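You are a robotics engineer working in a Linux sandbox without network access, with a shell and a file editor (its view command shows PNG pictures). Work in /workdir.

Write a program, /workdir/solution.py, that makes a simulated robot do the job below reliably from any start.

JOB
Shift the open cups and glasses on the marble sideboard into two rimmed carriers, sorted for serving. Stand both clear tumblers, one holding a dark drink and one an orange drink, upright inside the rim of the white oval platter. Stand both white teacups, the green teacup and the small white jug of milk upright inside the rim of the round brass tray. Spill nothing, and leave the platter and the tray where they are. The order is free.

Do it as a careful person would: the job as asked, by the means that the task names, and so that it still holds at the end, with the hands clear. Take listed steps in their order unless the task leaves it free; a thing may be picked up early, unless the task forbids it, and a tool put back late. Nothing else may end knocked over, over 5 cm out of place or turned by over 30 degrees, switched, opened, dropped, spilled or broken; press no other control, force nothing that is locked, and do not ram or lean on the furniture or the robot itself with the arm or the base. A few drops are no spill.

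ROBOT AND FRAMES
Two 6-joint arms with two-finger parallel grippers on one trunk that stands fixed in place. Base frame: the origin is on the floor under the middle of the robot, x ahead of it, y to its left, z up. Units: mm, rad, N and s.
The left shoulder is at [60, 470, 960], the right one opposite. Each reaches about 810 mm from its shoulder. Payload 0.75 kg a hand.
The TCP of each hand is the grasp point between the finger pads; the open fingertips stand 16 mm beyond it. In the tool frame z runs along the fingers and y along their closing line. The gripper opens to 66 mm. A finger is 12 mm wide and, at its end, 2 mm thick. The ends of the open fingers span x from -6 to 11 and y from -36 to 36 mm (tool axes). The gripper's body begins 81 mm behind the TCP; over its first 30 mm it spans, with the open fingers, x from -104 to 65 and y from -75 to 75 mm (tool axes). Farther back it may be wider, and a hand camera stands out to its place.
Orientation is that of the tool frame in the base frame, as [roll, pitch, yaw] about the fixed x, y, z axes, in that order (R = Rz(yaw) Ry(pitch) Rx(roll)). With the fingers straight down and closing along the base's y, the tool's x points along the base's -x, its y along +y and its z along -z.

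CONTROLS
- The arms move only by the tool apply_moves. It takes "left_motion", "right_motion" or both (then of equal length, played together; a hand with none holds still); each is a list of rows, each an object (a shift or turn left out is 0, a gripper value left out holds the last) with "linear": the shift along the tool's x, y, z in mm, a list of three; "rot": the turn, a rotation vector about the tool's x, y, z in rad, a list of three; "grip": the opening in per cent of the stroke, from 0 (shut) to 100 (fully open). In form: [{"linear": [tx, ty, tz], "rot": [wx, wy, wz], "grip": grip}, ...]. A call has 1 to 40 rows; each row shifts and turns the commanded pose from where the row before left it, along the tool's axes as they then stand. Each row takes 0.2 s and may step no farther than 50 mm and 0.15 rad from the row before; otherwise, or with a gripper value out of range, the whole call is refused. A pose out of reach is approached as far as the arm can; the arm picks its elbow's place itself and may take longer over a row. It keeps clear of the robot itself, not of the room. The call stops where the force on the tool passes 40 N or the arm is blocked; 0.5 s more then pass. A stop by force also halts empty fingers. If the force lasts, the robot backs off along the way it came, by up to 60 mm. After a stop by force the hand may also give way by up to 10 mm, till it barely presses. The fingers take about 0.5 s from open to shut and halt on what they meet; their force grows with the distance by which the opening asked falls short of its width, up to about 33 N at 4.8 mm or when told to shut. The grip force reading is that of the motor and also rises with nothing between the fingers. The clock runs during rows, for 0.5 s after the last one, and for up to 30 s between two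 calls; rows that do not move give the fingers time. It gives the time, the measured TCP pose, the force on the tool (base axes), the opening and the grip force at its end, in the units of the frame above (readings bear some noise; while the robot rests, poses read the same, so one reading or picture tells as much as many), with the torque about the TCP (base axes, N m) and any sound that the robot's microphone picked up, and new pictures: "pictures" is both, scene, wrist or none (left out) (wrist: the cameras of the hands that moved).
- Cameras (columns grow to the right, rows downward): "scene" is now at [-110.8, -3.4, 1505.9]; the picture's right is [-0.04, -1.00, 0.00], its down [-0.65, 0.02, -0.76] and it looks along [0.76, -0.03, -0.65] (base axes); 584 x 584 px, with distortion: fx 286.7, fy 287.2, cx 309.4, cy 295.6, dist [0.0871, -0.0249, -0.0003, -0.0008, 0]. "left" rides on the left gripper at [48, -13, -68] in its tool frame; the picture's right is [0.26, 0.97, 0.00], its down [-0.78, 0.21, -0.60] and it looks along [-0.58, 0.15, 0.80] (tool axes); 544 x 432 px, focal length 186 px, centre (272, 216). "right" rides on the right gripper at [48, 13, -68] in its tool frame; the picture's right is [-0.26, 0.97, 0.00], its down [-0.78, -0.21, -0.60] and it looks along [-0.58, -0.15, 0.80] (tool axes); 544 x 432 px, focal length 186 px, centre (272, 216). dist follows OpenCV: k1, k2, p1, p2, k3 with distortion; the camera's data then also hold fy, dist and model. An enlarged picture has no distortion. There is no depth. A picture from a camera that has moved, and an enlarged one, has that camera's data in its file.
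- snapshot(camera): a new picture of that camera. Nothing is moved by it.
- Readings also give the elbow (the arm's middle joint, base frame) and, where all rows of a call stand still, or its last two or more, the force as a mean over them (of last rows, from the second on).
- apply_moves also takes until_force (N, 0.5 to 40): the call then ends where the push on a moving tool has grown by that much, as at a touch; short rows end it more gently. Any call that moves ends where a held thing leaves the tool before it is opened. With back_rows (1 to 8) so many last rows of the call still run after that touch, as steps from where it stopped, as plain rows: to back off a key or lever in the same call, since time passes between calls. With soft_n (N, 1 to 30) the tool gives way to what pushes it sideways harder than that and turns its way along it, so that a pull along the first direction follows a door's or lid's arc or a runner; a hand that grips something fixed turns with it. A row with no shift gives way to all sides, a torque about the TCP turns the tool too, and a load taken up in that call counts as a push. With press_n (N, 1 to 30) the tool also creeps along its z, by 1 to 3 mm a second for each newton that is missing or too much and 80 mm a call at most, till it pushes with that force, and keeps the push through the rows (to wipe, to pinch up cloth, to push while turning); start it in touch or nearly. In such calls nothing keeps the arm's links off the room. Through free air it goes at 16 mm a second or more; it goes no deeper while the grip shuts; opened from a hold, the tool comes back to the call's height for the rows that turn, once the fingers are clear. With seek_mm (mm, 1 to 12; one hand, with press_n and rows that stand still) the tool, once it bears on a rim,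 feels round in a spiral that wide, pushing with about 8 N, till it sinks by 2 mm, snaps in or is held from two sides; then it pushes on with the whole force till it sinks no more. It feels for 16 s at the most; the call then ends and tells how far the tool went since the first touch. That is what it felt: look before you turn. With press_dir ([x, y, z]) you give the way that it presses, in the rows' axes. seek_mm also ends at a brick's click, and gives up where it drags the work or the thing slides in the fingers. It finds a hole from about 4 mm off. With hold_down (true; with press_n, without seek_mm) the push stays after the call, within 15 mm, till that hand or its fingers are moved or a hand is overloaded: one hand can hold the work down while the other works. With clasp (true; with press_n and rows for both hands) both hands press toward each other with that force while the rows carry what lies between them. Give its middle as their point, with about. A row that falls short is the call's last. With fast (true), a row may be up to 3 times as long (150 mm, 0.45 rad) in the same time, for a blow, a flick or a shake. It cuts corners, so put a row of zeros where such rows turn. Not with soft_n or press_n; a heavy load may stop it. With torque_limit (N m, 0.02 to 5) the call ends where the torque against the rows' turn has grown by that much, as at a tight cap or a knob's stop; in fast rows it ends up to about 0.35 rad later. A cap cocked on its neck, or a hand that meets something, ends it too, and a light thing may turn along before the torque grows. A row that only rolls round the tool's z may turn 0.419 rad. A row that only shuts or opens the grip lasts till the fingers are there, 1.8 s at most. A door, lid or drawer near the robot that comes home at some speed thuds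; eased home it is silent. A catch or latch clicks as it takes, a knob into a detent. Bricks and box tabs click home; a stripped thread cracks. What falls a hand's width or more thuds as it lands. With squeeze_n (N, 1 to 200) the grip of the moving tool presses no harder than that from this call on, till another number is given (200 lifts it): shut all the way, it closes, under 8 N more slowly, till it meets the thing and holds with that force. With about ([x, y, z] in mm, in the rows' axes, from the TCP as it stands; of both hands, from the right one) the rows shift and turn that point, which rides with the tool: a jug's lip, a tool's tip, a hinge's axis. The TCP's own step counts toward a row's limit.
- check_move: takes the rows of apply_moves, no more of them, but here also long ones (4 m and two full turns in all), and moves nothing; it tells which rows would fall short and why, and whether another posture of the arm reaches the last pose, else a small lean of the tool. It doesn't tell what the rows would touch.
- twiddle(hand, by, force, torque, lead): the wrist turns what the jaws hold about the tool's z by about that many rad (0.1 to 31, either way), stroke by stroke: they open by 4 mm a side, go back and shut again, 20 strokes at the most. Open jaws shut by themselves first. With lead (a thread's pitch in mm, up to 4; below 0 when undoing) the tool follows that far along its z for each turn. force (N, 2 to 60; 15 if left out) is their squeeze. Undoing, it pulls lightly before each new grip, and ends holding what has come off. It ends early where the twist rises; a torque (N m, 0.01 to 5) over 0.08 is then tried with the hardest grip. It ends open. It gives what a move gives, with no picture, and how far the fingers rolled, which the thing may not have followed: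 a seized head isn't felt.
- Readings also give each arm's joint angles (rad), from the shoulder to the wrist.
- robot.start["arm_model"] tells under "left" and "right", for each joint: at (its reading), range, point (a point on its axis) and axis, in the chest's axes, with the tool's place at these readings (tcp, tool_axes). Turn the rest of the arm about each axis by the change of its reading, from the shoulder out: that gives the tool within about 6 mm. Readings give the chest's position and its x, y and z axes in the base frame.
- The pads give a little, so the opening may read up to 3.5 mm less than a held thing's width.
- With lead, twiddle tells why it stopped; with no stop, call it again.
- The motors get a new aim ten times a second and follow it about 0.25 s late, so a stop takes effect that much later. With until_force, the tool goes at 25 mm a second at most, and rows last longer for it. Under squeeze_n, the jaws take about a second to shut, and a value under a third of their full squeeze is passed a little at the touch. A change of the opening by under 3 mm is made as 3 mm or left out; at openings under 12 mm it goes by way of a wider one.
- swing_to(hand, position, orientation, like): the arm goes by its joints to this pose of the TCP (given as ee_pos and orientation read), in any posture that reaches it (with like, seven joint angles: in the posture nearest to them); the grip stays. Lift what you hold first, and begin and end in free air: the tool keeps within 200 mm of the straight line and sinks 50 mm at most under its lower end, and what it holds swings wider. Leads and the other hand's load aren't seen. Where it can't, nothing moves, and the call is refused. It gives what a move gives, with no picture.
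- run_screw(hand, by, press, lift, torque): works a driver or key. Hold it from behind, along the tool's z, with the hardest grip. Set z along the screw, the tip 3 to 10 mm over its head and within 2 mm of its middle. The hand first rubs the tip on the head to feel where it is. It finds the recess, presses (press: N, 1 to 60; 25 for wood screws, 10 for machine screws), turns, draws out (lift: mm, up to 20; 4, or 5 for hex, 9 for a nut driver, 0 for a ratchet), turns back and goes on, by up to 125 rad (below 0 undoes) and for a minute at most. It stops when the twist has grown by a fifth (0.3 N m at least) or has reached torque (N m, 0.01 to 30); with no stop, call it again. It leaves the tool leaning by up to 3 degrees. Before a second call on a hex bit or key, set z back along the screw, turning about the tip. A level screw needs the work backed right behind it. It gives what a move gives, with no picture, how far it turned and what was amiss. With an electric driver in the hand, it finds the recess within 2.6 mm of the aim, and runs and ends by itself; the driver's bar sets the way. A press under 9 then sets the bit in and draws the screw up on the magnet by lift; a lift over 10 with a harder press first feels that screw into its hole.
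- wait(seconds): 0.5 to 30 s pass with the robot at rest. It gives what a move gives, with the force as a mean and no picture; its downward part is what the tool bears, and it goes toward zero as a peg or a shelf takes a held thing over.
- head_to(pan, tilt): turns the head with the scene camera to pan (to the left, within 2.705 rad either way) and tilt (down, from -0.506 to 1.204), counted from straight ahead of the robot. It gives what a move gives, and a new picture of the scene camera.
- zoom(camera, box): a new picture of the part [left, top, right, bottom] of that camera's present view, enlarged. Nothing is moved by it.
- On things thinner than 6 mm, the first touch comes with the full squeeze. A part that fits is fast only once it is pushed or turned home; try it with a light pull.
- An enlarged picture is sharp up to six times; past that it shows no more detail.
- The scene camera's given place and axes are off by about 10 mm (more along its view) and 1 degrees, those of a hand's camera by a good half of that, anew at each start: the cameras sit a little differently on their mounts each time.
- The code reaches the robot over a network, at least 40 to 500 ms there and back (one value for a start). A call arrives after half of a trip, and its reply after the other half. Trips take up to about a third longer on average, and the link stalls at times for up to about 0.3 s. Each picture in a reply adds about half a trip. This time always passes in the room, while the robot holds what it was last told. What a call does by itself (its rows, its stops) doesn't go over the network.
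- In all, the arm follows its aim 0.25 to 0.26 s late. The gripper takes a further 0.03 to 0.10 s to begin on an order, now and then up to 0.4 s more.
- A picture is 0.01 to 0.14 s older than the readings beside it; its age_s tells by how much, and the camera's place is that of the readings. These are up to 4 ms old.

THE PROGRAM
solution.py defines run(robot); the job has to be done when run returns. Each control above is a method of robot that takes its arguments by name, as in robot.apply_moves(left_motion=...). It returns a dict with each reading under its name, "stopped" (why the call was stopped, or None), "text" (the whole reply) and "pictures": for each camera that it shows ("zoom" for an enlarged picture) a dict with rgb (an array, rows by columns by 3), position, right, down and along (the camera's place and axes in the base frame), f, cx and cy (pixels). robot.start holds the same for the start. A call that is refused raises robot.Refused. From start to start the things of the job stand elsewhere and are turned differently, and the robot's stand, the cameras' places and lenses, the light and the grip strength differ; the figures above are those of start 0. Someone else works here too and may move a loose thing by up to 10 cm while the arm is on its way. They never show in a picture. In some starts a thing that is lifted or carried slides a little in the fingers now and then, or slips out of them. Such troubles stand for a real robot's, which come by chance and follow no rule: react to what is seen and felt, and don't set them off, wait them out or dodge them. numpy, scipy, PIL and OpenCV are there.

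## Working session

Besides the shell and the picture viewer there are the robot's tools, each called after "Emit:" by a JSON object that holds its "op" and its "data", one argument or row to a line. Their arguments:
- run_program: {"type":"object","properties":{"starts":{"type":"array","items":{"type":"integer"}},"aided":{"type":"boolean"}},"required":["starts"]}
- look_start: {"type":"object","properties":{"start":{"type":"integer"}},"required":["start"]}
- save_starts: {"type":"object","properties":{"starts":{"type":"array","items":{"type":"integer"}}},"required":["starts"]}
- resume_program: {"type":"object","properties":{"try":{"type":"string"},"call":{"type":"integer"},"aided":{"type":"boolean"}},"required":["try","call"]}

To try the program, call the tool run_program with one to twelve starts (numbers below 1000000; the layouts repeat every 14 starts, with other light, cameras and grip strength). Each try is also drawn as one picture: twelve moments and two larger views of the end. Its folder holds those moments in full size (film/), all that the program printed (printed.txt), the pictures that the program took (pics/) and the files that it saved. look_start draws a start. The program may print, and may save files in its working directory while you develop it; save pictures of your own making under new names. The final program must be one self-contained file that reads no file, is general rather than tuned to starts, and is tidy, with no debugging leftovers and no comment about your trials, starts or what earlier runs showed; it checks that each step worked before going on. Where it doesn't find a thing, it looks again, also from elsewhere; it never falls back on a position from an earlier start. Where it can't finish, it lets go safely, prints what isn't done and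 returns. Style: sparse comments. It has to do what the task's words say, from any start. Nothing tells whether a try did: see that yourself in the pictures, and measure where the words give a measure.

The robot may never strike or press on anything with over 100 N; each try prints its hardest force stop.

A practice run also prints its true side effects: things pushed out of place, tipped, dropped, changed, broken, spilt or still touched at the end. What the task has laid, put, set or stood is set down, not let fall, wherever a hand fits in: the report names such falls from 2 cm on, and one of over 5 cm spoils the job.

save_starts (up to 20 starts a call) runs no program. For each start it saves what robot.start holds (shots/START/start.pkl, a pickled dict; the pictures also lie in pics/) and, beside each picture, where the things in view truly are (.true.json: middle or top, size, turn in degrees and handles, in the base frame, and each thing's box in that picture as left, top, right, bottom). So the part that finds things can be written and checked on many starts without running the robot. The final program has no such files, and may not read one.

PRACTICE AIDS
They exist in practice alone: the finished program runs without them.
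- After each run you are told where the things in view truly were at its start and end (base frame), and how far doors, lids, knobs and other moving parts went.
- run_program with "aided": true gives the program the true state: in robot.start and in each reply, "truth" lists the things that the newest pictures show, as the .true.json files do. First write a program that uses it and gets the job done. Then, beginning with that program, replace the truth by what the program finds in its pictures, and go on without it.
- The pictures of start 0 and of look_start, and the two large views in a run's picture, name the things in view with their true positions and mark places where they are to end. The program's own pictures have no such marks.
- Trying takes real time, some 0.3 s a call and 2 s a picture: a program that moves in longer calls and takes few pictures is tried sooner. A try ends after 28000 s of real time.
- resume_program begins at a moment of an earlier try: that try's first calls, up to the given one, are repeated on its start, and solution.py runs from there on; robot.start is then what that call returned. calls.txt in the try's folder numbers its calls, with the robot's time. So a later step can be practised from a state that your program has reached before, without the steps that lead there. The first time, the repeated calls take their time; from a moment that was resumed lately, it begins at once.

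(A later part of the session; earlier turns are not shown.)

View /workdir/runs/021_start87/film.png

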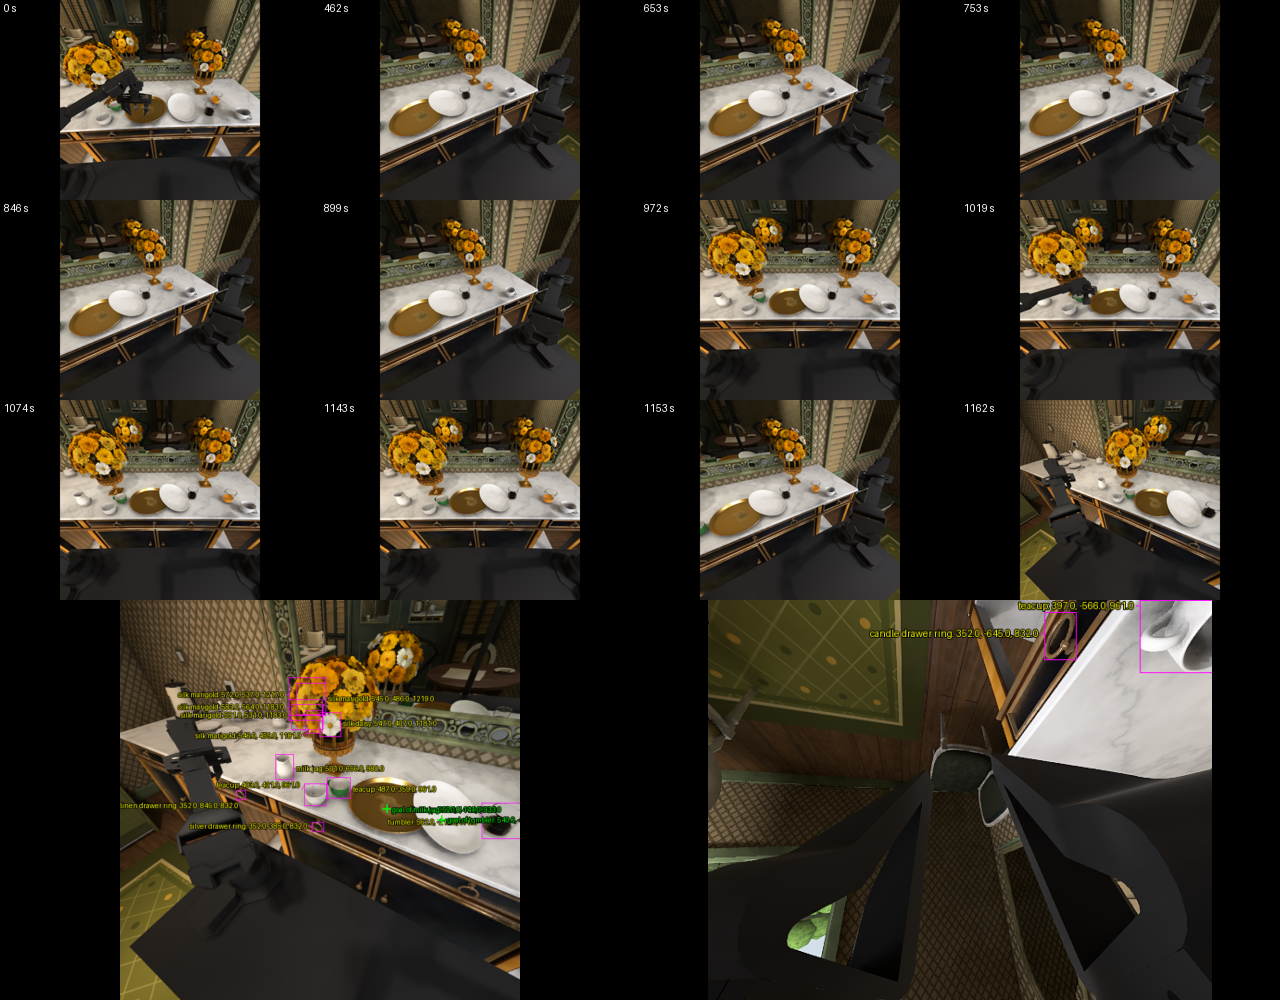

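```bash
cd /workdir; ls runs/021_start87 runs/021_start87/film; ls runs/021_start87/pics | wc -l; sed -n 1,140p runs/021_start87/calls.txt | cut -c1-200
```

```text
runs/021_start87:
calls.txt
film
film.png
pics
printed.txt
solution.py

runs/021_start87/film:
00_0s.png
01_462s.png
02_653s.png
03_753s.png
04_846s.png
05_899s.png
06_972s.png
07_1019s.png
08_1074s.png
09_1143s.png
10_1153s.png
11_1162s.png
882
1 0.8 s swing_to
2 9.5 s apply_moves
3 10.3 s apply_moves
4 11.1 s swing_to
5 14.8 s apply_moves
6 16.0 s head_to
7 16.1 s zoom
8 16.9 s zoom
9 18.8 s head_to
10 18.9 s zoom
11 21.0 s head_to
12 21.2 s zoom
13 21.9 s zoom
14 24.8 s head_to
15 24.9 s zoom
16 27.1 s head_to
17 27.3 s zoom
18 27.8 s zoom
19 30.5 s head_to
20 30.6 s zoom
21 31.6 s zoom
22 34.1 s head_to
23 34.3 s zoom
24 36.0 s zoom
25 39.2 s head_to
26 39.3 s zoom
27 41.1 s zoom
28 58.5 s apply_moves
29 58.6 s snapshot
30 62.8 s head_to
31 63.0 s zoom
32 64.8 s head_to
33 65.0 s zoom
34 65.6 s zoom
35 67.8 s apply_moves
36 67.8 s snapshot
37 70.3 s apply_moves
38 70.4 s snapshot
39 71.8 s apply_moves
40 73.2 s apply_moves
41 73.3 s snapshot
42 77.3 s apply_moves
43 77.4 s snapshot
44 80.8 s apply_moves
45 82.4 s apply_moves
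46 83.2 s apply_moves
47 83.9 s apply_moves
48 84.7 s apply_moves
49 85.5 s apply_moves
50 86.3 s apply_moves
51 87.1 s apply_moves
52 88.9 s apply_moves
53 90.7 s apply_moves
54 92.5 s apply_moves
55 99.8 s apply_moves
56 101.3 s head_to
57 101.4 s zoom
58 101.9 s zoom
59 102.3 s zoom
60 104.7 s head_to
61 104.9 s zoom
62 107.7 s head_to
63 107.8 s zoom
64 110.6 s head_to
65 110.7 s zoom
66 112.3 s zoom
67 115.2 s head_to
68 115.3 s zoom
69 116.9 s zoom
70 120.0 s head_to
71 120.1 s zoom
72 121.5 s zoom
73 139.7 s apply_moves
74 139.7 s snapshot
75 144.8 s head_to
76 144.9 s zoom
77 145.4 s zoom
78 151.6 s apply_moves
79 151.7 s zoom
80 152.1 s zoom
81 152.6 s zoom
82 155.4 s head_to
83 155.6 s zoom
84 158.6 s head_to
85 158.8 s zoom
86 161.8 s head_to
87 161.9 s zoom
88 163.6 s zoom
89 166.6 s head_to
90 166.8 s zoom
91 168.4 s zoom
92 171.3 s head_to
93 171.4 s zoom
94 172.9 s zoom
95 193.6 s apply_moves
96 193.7 s snapshot
97 199.3 s head_to
98 199.4 s zoom
99 200.0 s zoom
100 208.5 s apply_moves
101 208.6 s zoom
102 209.3 s zoom
103 209.9 s zoom
104 212.8 s head_to
105 212.9 s zoom
106 216.0 s head_to
107 216.2 s zoom
108 219.2 s head_to
109 219.3 s zoom
110 220.9 s zoom
111 223.9 s head_to
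112 224.0 s zoom
113 225.7 s zoom
114 228.8 s head_to
115 229.0 s zoom
116 231.1 s zoom
117 248.8 s apply_moves
118 248.9 s snapshot
119 252.1 s head_to
120 252.3 s zoom
121 252.7 s zoom
122 258.6 s apply_moves
123 258.9 s zoom
124 259.3 s zoom
125 259.7 s zoom
126 262.4 s head_to
127 262.5 s zoom
128 265.2 s head_to
129 265.3 s zoom
130 267.6 s head_to
131 267.9 s zoom
132 269.3 s zoom
133 272.1 s head_to
134 272.2 s zoom
135 273.7 s zoom
136 276.3 s head_to
137 276.4 s zoom
138 277.8 s zoom
139 295.2 s apply_moves
140 295.3 s snapshot
```

```bash
cd /workdir && ls runs/021_start87/pics | sed -n 1,100p | grep png | tr '\n' ' '; cat mont.py | head -40; cat runs/021_start87/printed.txt | head -5
```

```text
000_left.png 000_right.png 000_scene.png 008_scene.png 009_zoom.png 010_zoom.png 011_scene.png 012_zoom.png 013_scene.png 014_zoom.png 015_zoom.png 016_scene.png 017_zoom.png 018_scene.png 019_zoom.png 020_zoom.png 021_scene.png 022_zoom.png 023_zoom.png 024_scene.png 025_zoom.png 026_zoom.png 027_scene.png 028_zoom.png 029_zoom.png 032_right.png 033_scene.png 034_zoom.png 035_scene.png 036_zoom.png 037_zoom.png 039_right.png 042_right.png 045_right.png 048_right.png 064_scene.png 065_zoom.png 066_zoom.png 067_zoom.png 068_scene.png 069_zoom.png 070_scene.png 071_zoom.png 072_scene.png 073_zoom.png 074_zoom.png 075_scene.png 076_zoom.png 077_zoom.png 078_scene.png import sys
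from PIL import Image, ImageDraw
def mont(files,out,cols=3,scale=1.0):
    ims=[Image.open(f).convert('RGB') for f in files]
    w=int(max(i.width for i in ims)*scale);h=int(max(i.height for i in ims)*scale)
    rows=(len(ims)+cols-1)//cols
    W=Image.new('RGB',(w*cols,h*rows))
    for k,i in enumerate(ims):
        if scale!=1: i=i.resize((int(i.width*scale),int(i.height*scale)),Image.LANCZOS)
        ImageDraw.Draw(i).text((3,3),files[k].split('/')[-1],fill=(255,0,255))
        W.paste(i,(w*(k%cols),h*(k//cols)))
    W.save(out)
if __name__=='__main__':
    mont(sys.argv[4:],sys.argv[1],int(sys.argv[2]),float(sys.argv[3]))
Trouble: the tumbler has slid in the fingers.
Trouble: the platter is not seen where it was.
Trouble: the platter is not seen where it was.
Trouble: the platter is not seen where it was.
Trouble: the platter is not seen where it was.
```

```bash
cd /workdir && D=runs/021_start87/pics; python3 mont.py /tmp/m.png 3 0.9 $D/032_right.png $D/039_right.png $D/042_right.png $D/045_right.png $D/048_right.png $D/066_zoom.png; for k in 032 039 042 045 048; do cat $D/${k}_right.json | tr -d ' \n' | cut -c1-400; echo; done
```

```text
{"position":[342.9,-379.8,1116.6],"right":[0.214,0.9589,0.1864],"down":[0.3237,-0.2496,0.9126],"along":[0.9216,-0.135,-0.3639],"f":186.4,"cx":272.0,"cy":216.0,"age_s":0.037}

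{"position":[369.8,-375.3,1075.1],"right":[0.2111,0.9535,0.2153],"down":[0.3112,-0.2744,0.9098],"along":[0.9266,-0.1251,-0.3547],"f":186.4,"cx":272.0,"cy":216.0,"age_s":0.041}

{"position":[371.1,-376.2,1043.2],"right":[0.2139,0.9557,0.2024],"down":[0.3182,-0.2641,0.9105],"along":[0.9236,-0.1304,-0.3606],"f":186.4,"cx":272.0,"cy":216.0,"age_s":0.046}

{"position":[371.3,-376.3,1056.5],"right":[0.2111,0.9576,0.1958],"down":[0.3295,-0.2584,0.9081],"along":[0.9203,-0.1272,-0.3701],"f":186.4,"cx":272.0,"cy":216.0,"age_s":0.021}

{"position":[478.3,-254.8,1070.6],"right":[0.0216,0.9876,0.1551],"down":[0.3236,-0.1537,0.9336],"along":[0.9459,0.0301,-0.3229],"f":186.4,"cx":272.0,"cy":216.0,"age_s":0.032}
```

View /tmp/m.png

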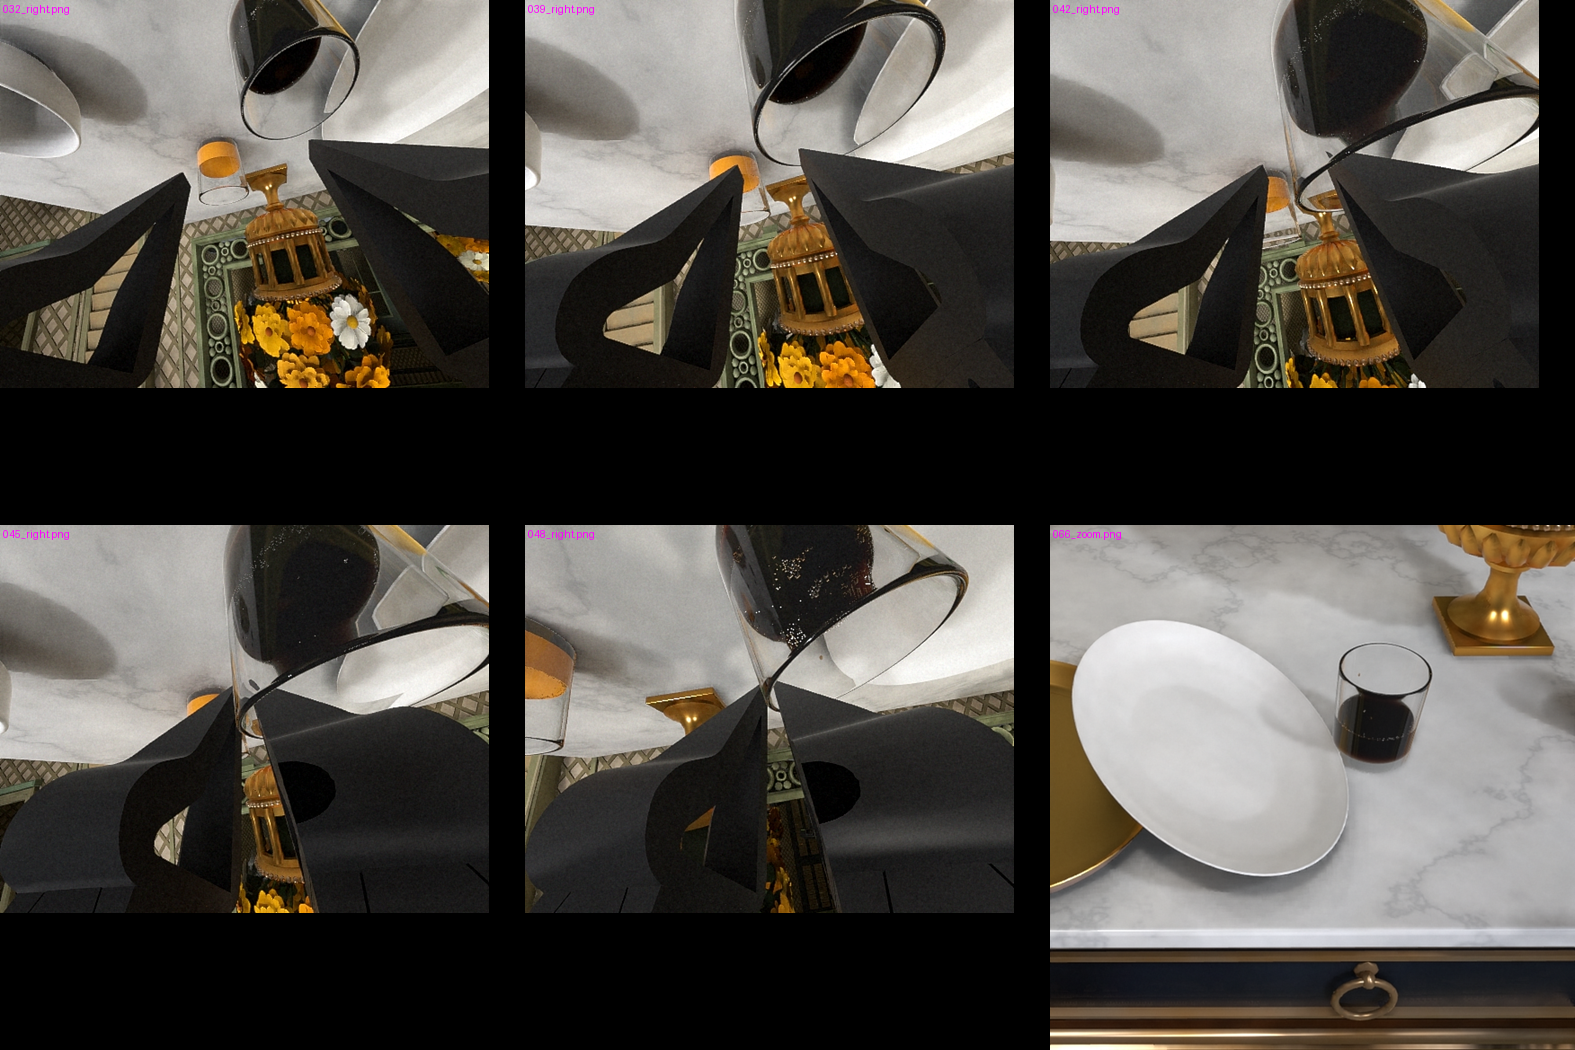

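View /workdir/runs/021_start81/film.png

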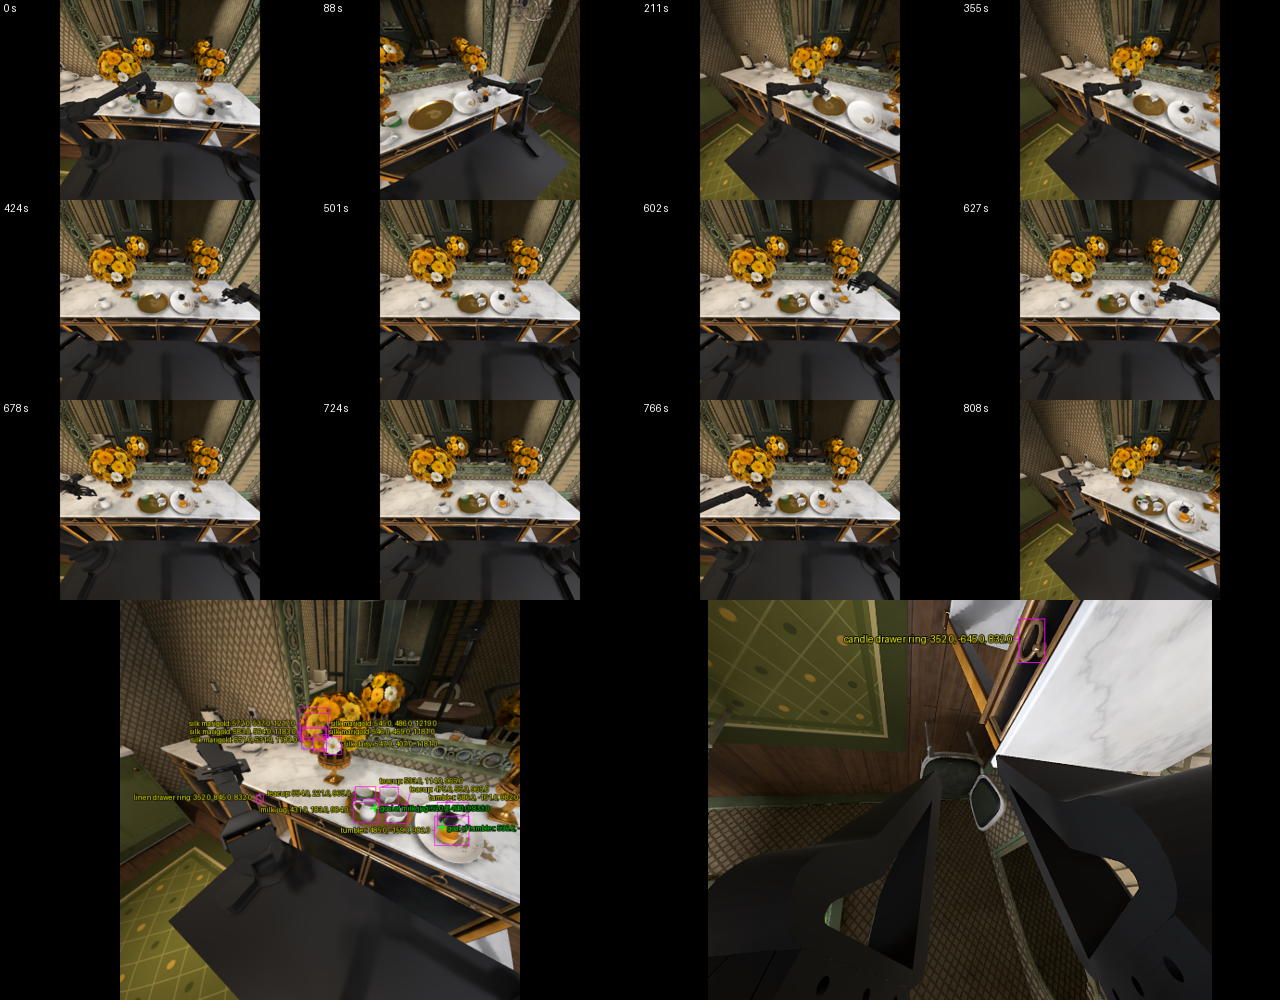

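```bash
cd /workdir && grep -v 'zoom\|head_to' runs/021_start81/calls.txt | awk '{printf "%s:%s:%s ", $1,$2,substr($4,1,2)}'; echo; ls runs/021_start81/pics | grep 'left.png\|right.png' | tr '\n' ' '; echo; for d in runs/0{11,12,13,14,15,16,17,19,20}_start*; do [ -f $d/log.txt ] && grep -H -B4 'TROUBLE.*\(slid\|slipped\|left the tool\)' $d/log.txt | grep 'hang\|TROUBLE' | cut -c6-190; done
```

```text
1:1.0:sw 2:9.7:ap 3:10.6:ap 4:11.5:sw 5:15.4:ap 28:59.6:ap 29:59.8:sn 36:71.2:ap 37:71.4:sn 38:73.8:ap 39:74.0:sn 40:75.7:ap 41:77.0:ap 42:78.3:ap 43:79.7:ap 44:79.9:sn 45:81.5:ap 46:83.0:ap 47:83.2:sn 48:87.5:ap 49:88.4:sw 50:96.0:ap 63:130.4:ap 64:130.6:sn 65:141.4:ap 78:180.4:ap 79:180.6:sn 87:193.2:ap 88:193.4:sn 89:196.2:ap 90:196.4:sn 91:198.1:ap 92:199.5:ap 93:200.8:ap 94:201.0:sn 95:204.6:ap 96:204.8:sn 98:207.0:ap 100:211.4:ap 101:211.6:sn 104:215.5:ap 105:216.8:ap 106:218.1:ap 107:220.2:ap 108:220.4:sn 110:222.6:ap 111:222.8:sn 112:224.8:ap 113:225.7:ap 114:226.5:ap 115:227.4:ap 116:228.3:ap 117:229.2:ap 118:230.1:ap 119:230.9:ap 120:232.1:ap 121:233.8:ap 122:235.6:ap 123:243.8:ap 135:272.0:ap 136:272.1:sn 143:282.9:ap 144:283.1:sn 145:285.8:ap 146:287.1:ap 147:287.2:sn 148:289.0:ap 149:289.2:sn 150:290.9:ap 151:292.6:ap 152:293.9:ap 153:294.1:sn 154:298.5:ap 155:298.6:sn 158:302.6:ap 159:303.9:ap 160:304.1:sn 161:306.1:ap 162:307.0:ap 163:307.9:ap 164:308.8:ap 165:309.7:ap 166:310.6:ap 167:311.6:ap 168:313.6:ap 169:315.5:ap 170:323.6:ap 182:355.0:ap 183:356.3:ap 184:356.4:sn 191:367.1:ap 192:367.2:sn 193:369.7:ap 194:369.8:sn 195:371.9:ap 196:373.2:ap 197:373.4:sn 198:375.1:ap 199:376.6:ap 200:377.9:ap 201:379.1:ap 202:379.3:sn 203:384.0:ap 204:384.9:sw 205:393.4:ap 217:420.6:ap 218:420.8:sn 229:435.6:ap 230:435.8:sn 231:438.3:ap 232:439.5:ap 233:440.8:ap 234:441.0:sn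 235:443.0:ap 236:444.3:ap 237:445.6:ap 238:445.8:sn 239:447.5:ap 240:449.2:ap 241:449.4:sn 242:453.4:ap 243:453.6:sn 245:456.2:ap 249:463.2:ap 250:463.4:sn 252:465.8:ap 255:470.9:ap 256:471.1:sn 258:473.4:ap 259:473.6:sn 260:475.6:ap 261:476.6:ap 262:477.5:ap 263:478.3:ap 264:479.3:ap 265:480.4:ap 266:482.1:ap 267:483.8:ap 268:492.5:ap 269:494.1:ap 281:521.3:ap 282:521.5:sn 289:531.4:ap 290:531.6:sn 291:534.0:ap 292:535.4:ap 293:536.6:ap 294:537.9:ap 295:538.1:sn 296:539.8:ap 297:541.3:ap 298:542.6:ap 299:542.8:sn 300:547.8:ap 301:548.0:sn 304:552.4:ap 305:552.5:sn 306:554.6:ap 307:555.5:ap 308:556.4:ap 309:557.2:ap 310:558.1:ap 311:559.0:ap 312:559.9:ap 313:560.8:ap 314:561.9:ap 315:563.5:ap 316:565.3:ap 317:572.4:ap 329:598.2:ap 330:598.4:sn 338:610.0:ap 339:610.2:sn 340:612.9:ap 341:613.0:sn 342:614.9:ap 343:615.0:sn 344:616.7:ap 345:618.2:ap 346:619.5:ap 347:619.7:sn 348:622.2:ap 349:622.5:sn 354:631.1:ap 355:631.2:sn 357:633.6:ap 358:633.8:sn 359:635.8:ap 360:636.7:ap 361:637.6:ap 362:638.5:ap 363:639.5:ap 364:640.5:ap 365:642.6:ap 366:644.3:ap 367:652.3:ap 379:674.0:ap 380:674.2:sn 388:685.2:ap 389:686.5:ap 390:686.7:sn 391:689.1:ap 392:689.3:sn 393:691.0:ap 394:692.5:ap 395:693.8:ap 396:695.1:ap 397:695.2:sn 398:699.3:ap 399:699.5:sn 400:703.0:ap 401:703.9:ap 402:704.8:ap 403:705.6:ap 404:706.7:ap 405:708.5:ap 406:710.3:ap 407:715.4:ap 420:738.1:ap 421:738.3:sn 429:749.2:ap 430:749.4:sn 431:751.8:ap 432:753.1:ap 433:754.4:ap 434:755.7:ap 435:755.9:sn 436:757.5:ap 437:759.0:ap 438:759.2:sn 439:761.7:ap 440:761.9:sn 442:764.6:ap 447:772.2:ap 448:772.3:sn 450:774.6:ap 451:774.8:sn 452:777.0:ap 453:777.9:ap 454:778.8:ap 455:779.6:ap 456:780.5:ap 457:781.6:ap 458:783.5:ap 459:785.4:ap 460:793.0:ap 
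000_left.png 000_right.png 032_right.png 040_right.png 043_right.png 049_right.png 052_right.png 072_left.png 089_left.png 098_left.png 100_left.png 105_left.png 107_left.png 113_left.png 120_left.png 123_left.png 151_right.png 159_right.png 162_right.png 164_right.png 169_right.png 171_right.png 176_right.png 202_left.png 210_left.png 212_left.png 215_left.png 220_left.png 237_right.png 249_right.png 253_right.png 257_right.png 260_right.png 262_right.png 270_right.png 276_right.png 279_right.png 303_left.png 311_left.png 316_left.png 320_left.png 322_left.png 326_left.png 351_right.png 360_right.png 362_right.png 364_right.png 368_right.png 370_right.png 376_right.png 379_right.png 401_left.png 411_left.png 413_left.png 418_left.png 420_left.png 442_left.png 451_left.png 456_left.png 459_left.png 461_left.png 469_left.png 472_left.png 
011_start36/log.txt-hang 0.44 foot [-1.5 -1.8 -3.3] rot [-2.6  3.8  0.1] open 2.30 ('TRUE', array([ 401.5, -353.8,  932. ]), 18)
011_start36/log.txt:TROUBLE the right arm was stopped: stopped in row 10 (right hand): the held thing left the tool; the commanded pose is now the measured one
011_start40/log.txt-hang 0.71 foot [-0.1  0.9  1.5] rot [ 1.3 -0.9 -0. ] open 5.70 ('TRUE', array([ 335., -442.,  945.]), 1)
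011_start40/log.txt:TROUBLE the right arm was stopped: stopped in row 12 (right hand): the held thing left the tool; the commanded pose is now the measured one
014_start36/log.txt-hang 0.73 foot [-2.5  2.9  0.8] rot [ 0.1 -1.4  0. ] open 6.90 depth 19.58 twist 1.82 ('TRUE', array([ 455.6, -504. ,  945. ]), 4)
014_start36/log.txt-hang 0.69 foot [ 4.   3.3 -0.8] rot [1.7 0.3 0. ] open 4.00 depth 17.51 twist 2.29 ('TRUE', array([ 400.3, -326.7,  938. ]), 10)
014_start36/log.txt:TROUBLE the teacup has slid in the fingers
014_start36/log.txt-hang 0.71 foot [3.1 1.5 2.7] rot [-1.1 -1.   0. ] open 4.00 depth 23.15 twist 3.76 ('TRUE', array([488.2, -85.3, 958. ]), 13)
014_start36/log.txt:TROUBLE the teacup has slid in the fingers
014_start36/log.txt-hang 0.76 foot [  0.1  -0.6 -14.9] rot [ 0.6  2.6 -0.7] open 4.30 depth 9.25 twist 2.50 ('TRUE', array([511.4, 707.2, 931.5]), 3)
014_start36/log.txt:TROUBLE the milk jug has slid in the fingers
014_start44/log.txt-hang 0.38 foot [ 0.2 -0.1  0.5] rot [ 0.3 -0.7  0. ] open 6.60 depth 18.86 twist 3.84 ('TRUE', array([ 460.7, -286.3,  944. ]), 1)
014_start44/log.txt:TROUBLE the teacup has slid in the fingers
014_start47/log.txt-hang 0.71 foot [ 7.7 -1.2  2. ] rot [ 0.7 -4.7  0.1] open 4.30 depth 24.88 twist 3.85 ('TRUE', array([ 423., -394.,  944.]), 8)
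014_start47/log.txt:TROUBLE the tumbler has slid in the fingers
014_start49/log.txt-hang 0.79 foot [  0.2   3.3 -12.1] rot [ 0.9  0.5 -0. ] open 7.00 depth 10.46 twist 1.42 ('TRUE', array([ 516., -313.,  935.]), 1)
014_start49/log.txt:TROUBLE the tumbler has slid in the fingers
015_start0/log.txt:TROUBLE the right arm was stopped: stopped in row 5 (right hand): the held thing left the tool; the commanded pose is now the measured one
015_start10/log.txt-hang 0.72 foot [-1.   2.5  0.3] rot [ 2.3 -1.3  0. ] open 4.80 depth 26.36 twist 2.79 ('TRUE', array([ 588., -441.,  948.]), 3)
015_start10/log.txt-hang 0.83 foot [ -0.8  -1.7 -18. ] rot [-1.5  2.6  0. ] open 2.00 depth 9.72 twist 2.32 ('TRUE', array([ 494., -344.,  932.]), 3)
015_start10/log.txt:TROUBLE the tumbler has slid in the fingers
016_start0/log.txt-hang 0.70 foot [ 7.1  1.7 -3.1] rot [ 3.9 -1.3 -0.1] open 5.20 depth 11.85 twist 5.12 ('TRUE', array([388.2, 331. , 947. ]), 5)
016_start0/log.txt-hang 0.71 foot [ 0.6  0.4 -0.5] rot [ 1.  -0.5  2.1] open 5.20 depth 10.87 twist 6.13 ('TRUE', array([410., 290., 952.]), 7)
016_start0/log.txt:TROUBLE the teacup has slid in the fingers
016_start7/log.txt-hang 0.83 foot [-1.7  1.3  0.3] rot [ 1.  -0.5 -0. ] open 4.60 depth 17.38 twist 0.97 ('TRUE', array([429.2, 429. , 944. ]), 1)
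016_start7/log.txt-hang 0.89 foot [13.5  7.1 -8.8] rot [ 7.3 -6.5 -0.1] open 3.40 depth 10.93 twist 10.53 ('TRUE', array([484.5, 291.9, 945. ]), 9)
016_start7/log.txt:TROUBLE the teacup has slid in the fingers
017_start53/log.txt-hang 0.84 foot [-0.   1.4 -1.9] rot [-4.  -2.2 -0. ] open 6.00 depth 13.77 twist 4.31 
017_start53/log.txt-hang 0.85 foot [  9.1   6.3 -10.2] rot [ 6.7 -4.7 -0.6] open 3.80 depth 6.43 twist 3.87 
017_start53/log.txt:TROUBLE the teacup has slid in the fingers
017_start58/log.txt-hang 0.79 foot [-2.8 -1.3 -0.2] rot [2.3 1.2 0.1] open 5.20 depth 18.69 twist 2.43 
017_start58/log.txt-hang 0.86 foot [ -1.1  -3.2 -14.7] rot [-1.1  5.8 -1.2] open 2.40 depth 3.61 twist 4.02 
017_start58/log.txt:TROUBLE the teacup has slid in the fingers
017_start60/log.txt-hang 0.74 foot [ 9.8  0.5 -4.1] rot [-0.3 -1.4 -0. ] open 4.30 depth 10.16 twist 3.92 
017_start60/log.txt:TROUBLE the tumbler has slid in the fingers
020_start67/log.txt-hang 0.85 foot [-1.1 -1.4 -1.9] rot [-1.1 -0.8  1.1] open 4.80 depth 17.80 twist 1.96 
020_start67/log.txt-hang 0.87 foot [15.7 -3.1  2.3] rot [ -2.9 -12.4   5. ] open 3.10 depth 16.57 twist 14.79 
020_start67/log.txt:TROUBLE the teacup has slid in the fingers
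020_start73/log.txt-hang 0.81 foot [  1.5   0.6 -15. ] rot [0.2 1.  0. ] open 2.40 depth 6.88 twist 1.44 
020_start73/log.txt:TROUBLE the tumbler has slid in the fingers
020_start73/log.txt-hang 0.72 foot [-1.7  1.  -1.4] rot [ 0.6  1.6 -0. ] open 3.50 depth 9.58 twist 7.34 
020_start73/log.txt:TROUBLE the tumbler has slid in the fingers
020_start74/log.txt-hang 0.73 foot [  3.5   1.1 -12.2] rot [ 1.7 -0.8 -2.7] open 4.30 depth 5.82 twist 1.98 
020_start74/log.txt:TROUBLE the milk jug has slid in the fingers
```

```bash
cd /workdir && D=runs/021_start81/pics; E=runs/021_start84; grep -n -B3 'swing_to' $E/calls.txt | tail -5; ls $E/pics | grep 'left.png' | tr '\n' ' '; python3 mont.py /tmp/m.png 3 0.9 $D/049_right.png $D/052_right.png $D/058_zoom.png $D/215_left.png $D/220_left.png $D/420_left.png 2>&1 | tail -1; ls $D | grep png | sed -n 28,48p | tr '\n' ' '
```

```text
--
205-205 374.2 s apply_moves
206-206 374.5 s snapshot
207-207 378.4 s apply_moves
208:208 379.3 s swing_to
000_left.png 089_left.png 096_left.png 099_left.png 103_left.png 105_left.png 111_left.png 116_left.png 118_left.png 208_left.png 218_left.png 223_left.png 226_left.png 244_left.png 253_left.png 258_left.png 262_left.png 264_left.png 268_left.png 341_left.png 350_left.png 352_left.png 357_left.png 359_left.png 382_left.png 391_left.png 394_left.png 398_left.png 400_left.png 407_left.png 409_left.png FileNotFoundError: [Errno 2] No such file or directory: 'runs/021_start81/pics/058_zoom.png'
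034_zoom.png 035_scene.png 036_zoom.png 037_zoom.png 038_zoom.png 040_right.png 043_right.png 049_right.png 052_right.png 058_scene.png 059_zoom.png 060_zoom.png 061_scene.png 062_zoom.png 063_zoom.png 064_scene.png 065_zoom.png 066_zoom.png 067_scene.png 068_zoom.png 069_zoom.png 
```

```bash
cd /workdir && D=runs/021_start81/pics; E=runs/021_start84/pics; python3 mont.py /tmp/m.png 3 0.9 $D/052_right.png $D/060_zoom.png $D/220_left.png $E/226_left.png runs/021_start81/film/01_88s.png $D/420_left.png
```

```text
(no output)
```

View /tmp/m.png

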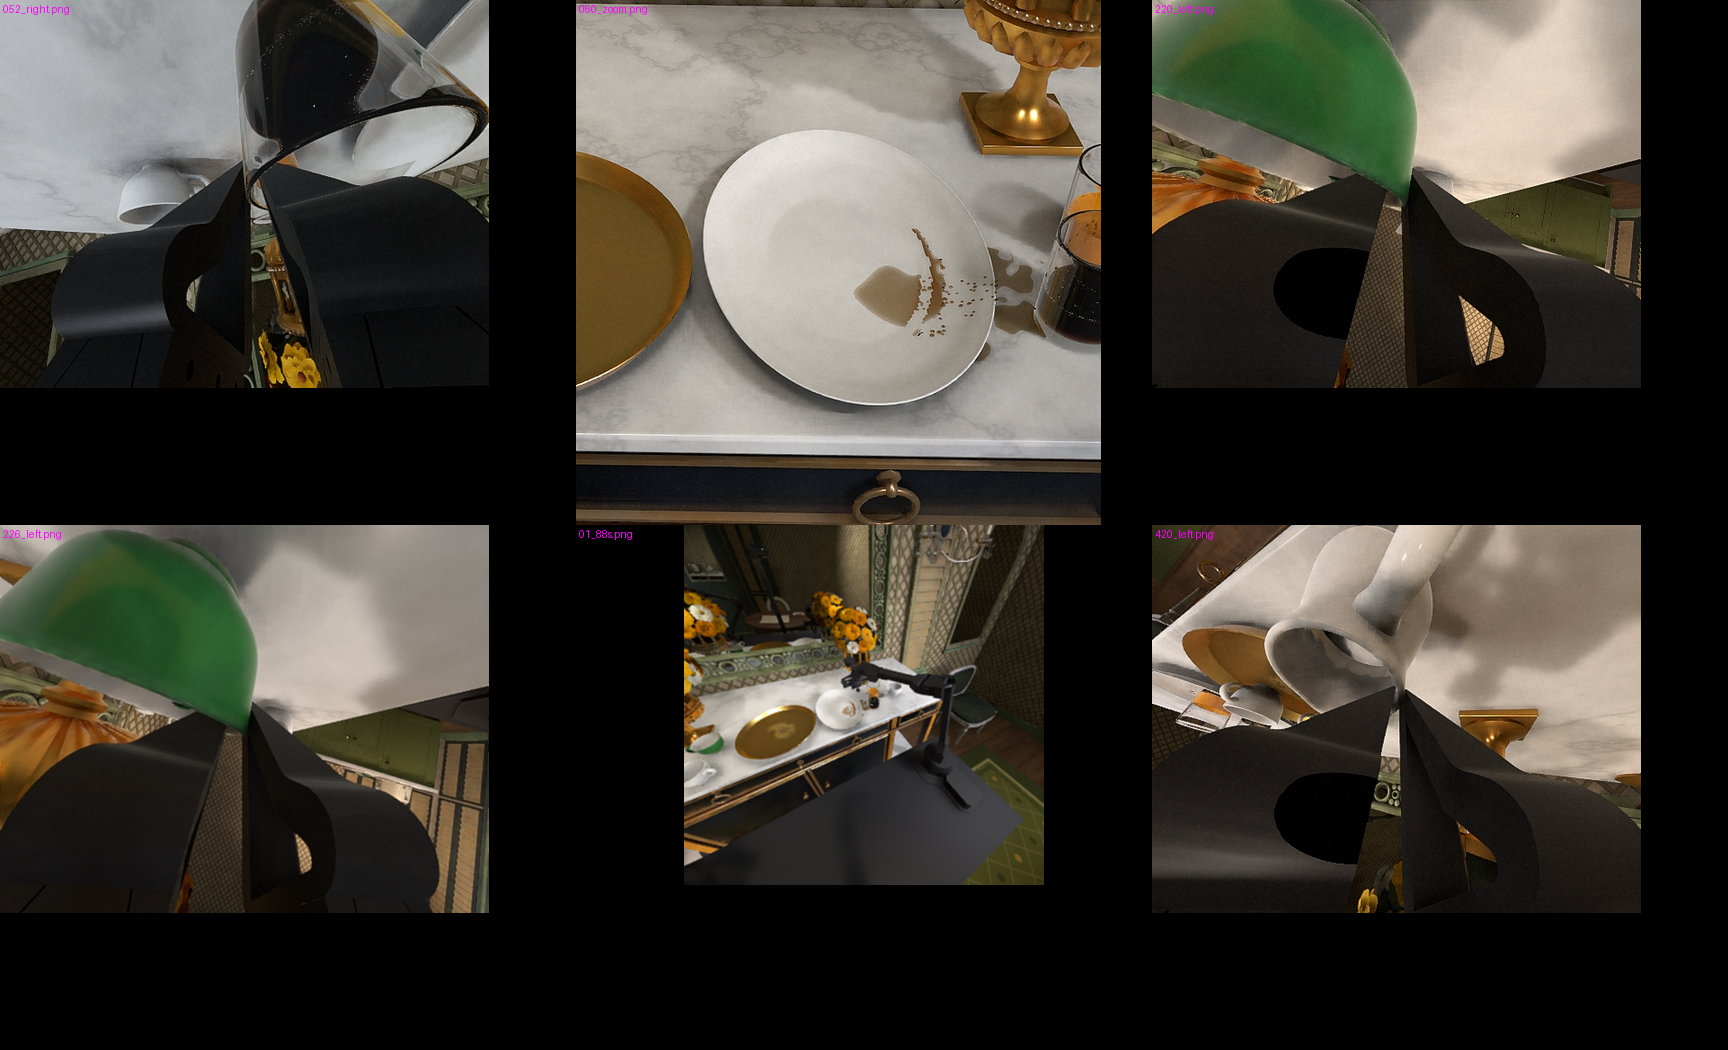

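```bash
cd /workdir && for r in 017_start58 020_start74 020_start73 015_start0 011_start40 017_start53 016_start7; do echo "== $r"; grep -B14 'TROUBLE.*\(slid\|slipped\|left the tool\)' runs/$r/log.txt | grep 'PLAN\|hang\|TROUBLE\|steer\|shut\|fetch\|follow' | sed 's/ q \[.*F \[/ F [/' | cut -c1-170 | tail -n 14; done
```

```text
== 017_start58
follow left 0.00 miss [-0.1 -1.6 -1.9] F [17.1, -8.1, 1.4] 348.90
follow left 0.00 miss [ 0.1 -0.6  0.3] F [4.5, -3.0, 5.7] 351.40
shut 5.60 33.30
follow left 0.21 miss [ 1.1 -1.7 -2.6] F [-0.6, 2.2, -10.2] 354.50
follow left 0.21 miss [ 1.1 -1.3 -0.8] F [-0.1, 0.8, -10.4] 355.70
hang 0.79 foot [-2.8 -1.3 -0.2] rot [2.3 1.2 0.1] open 5.20 depth 18.69 twist 2.43 
follow left 0.21 miss [-0.4 -1.2  4.6] F [-15.4, 6.5, 0.5] 361.30
hang 0.86 foot [ -1.1  -3.2 -14.7] rot [-1.1  5.8 -1.2] open 2.40 depth 3.61 twist 4.02 
TROUBLE the teacup has slid in the fingers
== 020_start74
follow left 0.00 miss [ 0.2 -1.  -3.9] F [12.7, 6.0, 3.7] 566.80
follow left 0.00 miss [ 0.5 -1.1 -1.7] F [-0.6, -1.0, -9.5] 568.20
follow left 0.00 miss [ 1.  -0.8  0.8] F [6.8, 3.2, -2.7] 569.50
follow left 0.00 miss [-0.7  1.3  1.2] F [-6.2, -1.1, -7.5] 572.10
follow left 0.00 miss [0.2 0.3 1.8] F [-7.6, -2.7, -4.6] 573.50
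follow left 0.00 miss [ 0.7 -0.1  1.7] F [0.4, 1.3, 3.9] 574.80
follow left 0.00 miss [ 0.1 -1.6  0.4] F [-4.7, -4.2, -0.4] 576.20
shut 5.40 33.10
follow left 0.33 miss [0.4 2.1 1.6] F [-0.6, -0.5, -10.4] 580.00
hang 0.73 foot [  3.5   1.1 -12.2] rot [ 1.7 -0.8 -2.7] open 4.30 depth 5.82 twist 1.98 
TROUBLE the milk jug has slid in the fingers
== 020_start73
TROUBLE the tumbler has slid in the fingers
follow right 0.00 miss [ 0.9 -1.6 -1.5] F [4.4, -0.9, -0.8] 258.60
follow right 0.00 miss [ 0.5  0.2 -0.3] F [-2.1, 0.5, -7.6] 260.00
shut 5.60 32.70
follow right 0.36 miss [ 2.  -1.4 -3. ] F [3.3, 1.1, -13.1] 264.10
follow right 0.36 miss [ 1.3 -0.5  0. ] F [2.5, 1.6, -12.7] 265.50
hang 0.67 foot [-0.8 -0.8 -0.5] rot [0.4 0.4 0. ] open 5.60 depth 22.75 twist 1.39 
follow right 0.36 miss [ 0.4 -0.3  1. ] F [-20.5, -12.0, -4.4] 270.80
hang 0.66 foot [ -4.8  -2.2 -11.3] rot [-3.3  5.   0.2] open 3.50 depth 11.83 twist 5.91 
steer 0.73 seen 0.69 expected [ 581.3 -161.5  940.5] err [5.8 2.3 0. ] lean [-1.3  1.2  0. ] 
follow right 0.36 miss [ 0.3  1.8 -2.6] F [23.0, 11.7, 0.6] 278.50
follow right 0.36 miss [-0.9  1.6 -0.8] F [21.5, 12.3, 0.6] 279.90
hang 0.72 foot [-1.7  1.  -1.4] rot [ 0.6  1.6 -0. ] open 3.50 depth 9.58 twist 7.34 
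TROUBLE the tumbler has slid in the fingers
== 015_start0
follow left 0.00 miss [-0.5  0.1 -1.2] F [-0.8, 1.3, -8.7] 465.10
follow left 0.00 miss [-0.8 -0.8  0.4] F [12.7, -11.5, 1.6] 466.90
follow left 0.00 miss [-1.2 -2.8  0.8] F [1.9, -0.5, 1.6] 475.50
PLAN right tumbler [ 666.9 -435.4  930. ] -> [ 588.1 -449.3  945. ] cost 76.49 tilt -40.09 phi -128.20 top 15.00
follow right 0.00 miss [-0.   3.  -0.7] F [-18.5, -2.5, -7.6] 503.90
follow right 0.00 miss [ 0.2  0.1 -1.4] F [2.6, 1.7, 6.3] 510.80
follow right 0.00 miss [0.7 0.2 1.1] F [4.8, 0.1, 8.1] 512.70
shut 7.00 32.70
TROUBLE the right arm was stopped: stopped in row 5 (right hand): the held thing left the tool; the commanded pose is now the measured one
== 011_start40
follow right 0.00 miss [-0.7  0.   0.7] F [-9.8, -1.6, -8.2] 128.10
follow right 0.00 miss [-0.4 -0.9  1.6] F [0.1, 2.1, 8.7] 136.50
follow right 0.00 miss [-0.2 -0.1  0.6] F [1.3, 1.0, 9.2] 138.70
shut 5.70 33.20
follow right 0.36 miss [ 0.1 -1.  -2.1] F [3.2, 1.3, -14.0] 141.50
hang 0.71 foot [-0.1  0.9  1.5] rot [ 1.3 -0.9 -0. ] open 5.70 ('TRUE', array([ 335., -442.,  945.]), 1)
TROUBLE the right arm was stopped: stopped in row 12 (right hand): the held thing left the tool; the commanded pose is now the measured one
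== 017_start53
follow left 0.00 miss [ 0.4 -0.8 -1.8] F [2.7, -2.4, 4.5] 236.40
follow left 0.00 miss [0.6 1.1 0.2] F [3.7, -2.7, 6.5] 238.90
shut 6.00 32.90
follow left 0.21 miss [ 3.1 -2.2 -2.7] F [-2.0, 1.3, -9.8] 242.10
follow left 0.21 miss [ 2.5 -1.6  0.4] F [17.7, -9.9, -1.6] 243.40
hang 0.84 foot [-0.   1.4 -1.9] rot [-4.  -2.2 -0. ] open 6.00 depth 13.77 twist 4.31 
follow left 0.21 miss [ 0.6 -1.8  3. ] F [-2.8, 0.2, 2.7] 248.70
hang 0.85 foot [  9.1   6.3 -10.2] rot [ 6.7 -4.7 -0.6] open 3.80 depth 6.43 twist 3.87 
TROUBLE the teacup has slid in the fingers
== 016_start7
follow left 0.00 miss [ 0.7 -1.6 -0.2] F [4.2, -4.5, 5.6] 444.20
follow left 0.00 miss [1.6 0.5 1.7] F [3.8, -1.8, 6.1] 446.40
follow left 0.00 miss [ 0.5 -0.6  0.1] F [3.4, -1.1, 5.0] 447.60
shut 5.00 33.20
follow left 0.21 miss [ 1.6 -2.3 -4.2] F [0.2, -0.9, -9.8] 450.40
follow left 0.21 miss [ 0.8 -1.2 -1.9] F [3.5, -2.2, -7.2] 451.60
hang 0.83 foot [-1.7  1.3  0.3] rot [ 1.  -0.5 -0. ] open 4.60 depth 17.38 twist 0.97 ('TRUE', array([429.2, 429. , 944. ]), 1)
follow left 0.21 miss [-0.2 -0.2  2.1] F [0.3, -1.6, 4.4] 456.90
hang 0.89 foot [13.5  7.1 -8.8] rot [ 7.3 -6.5 -0.1] open 3.40 depth 10.93 twist 10.53 ('TRUE', array([484.5, 291.9, 945. ]), 9)
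TROUBLE the teacup has slid in the fingers
```

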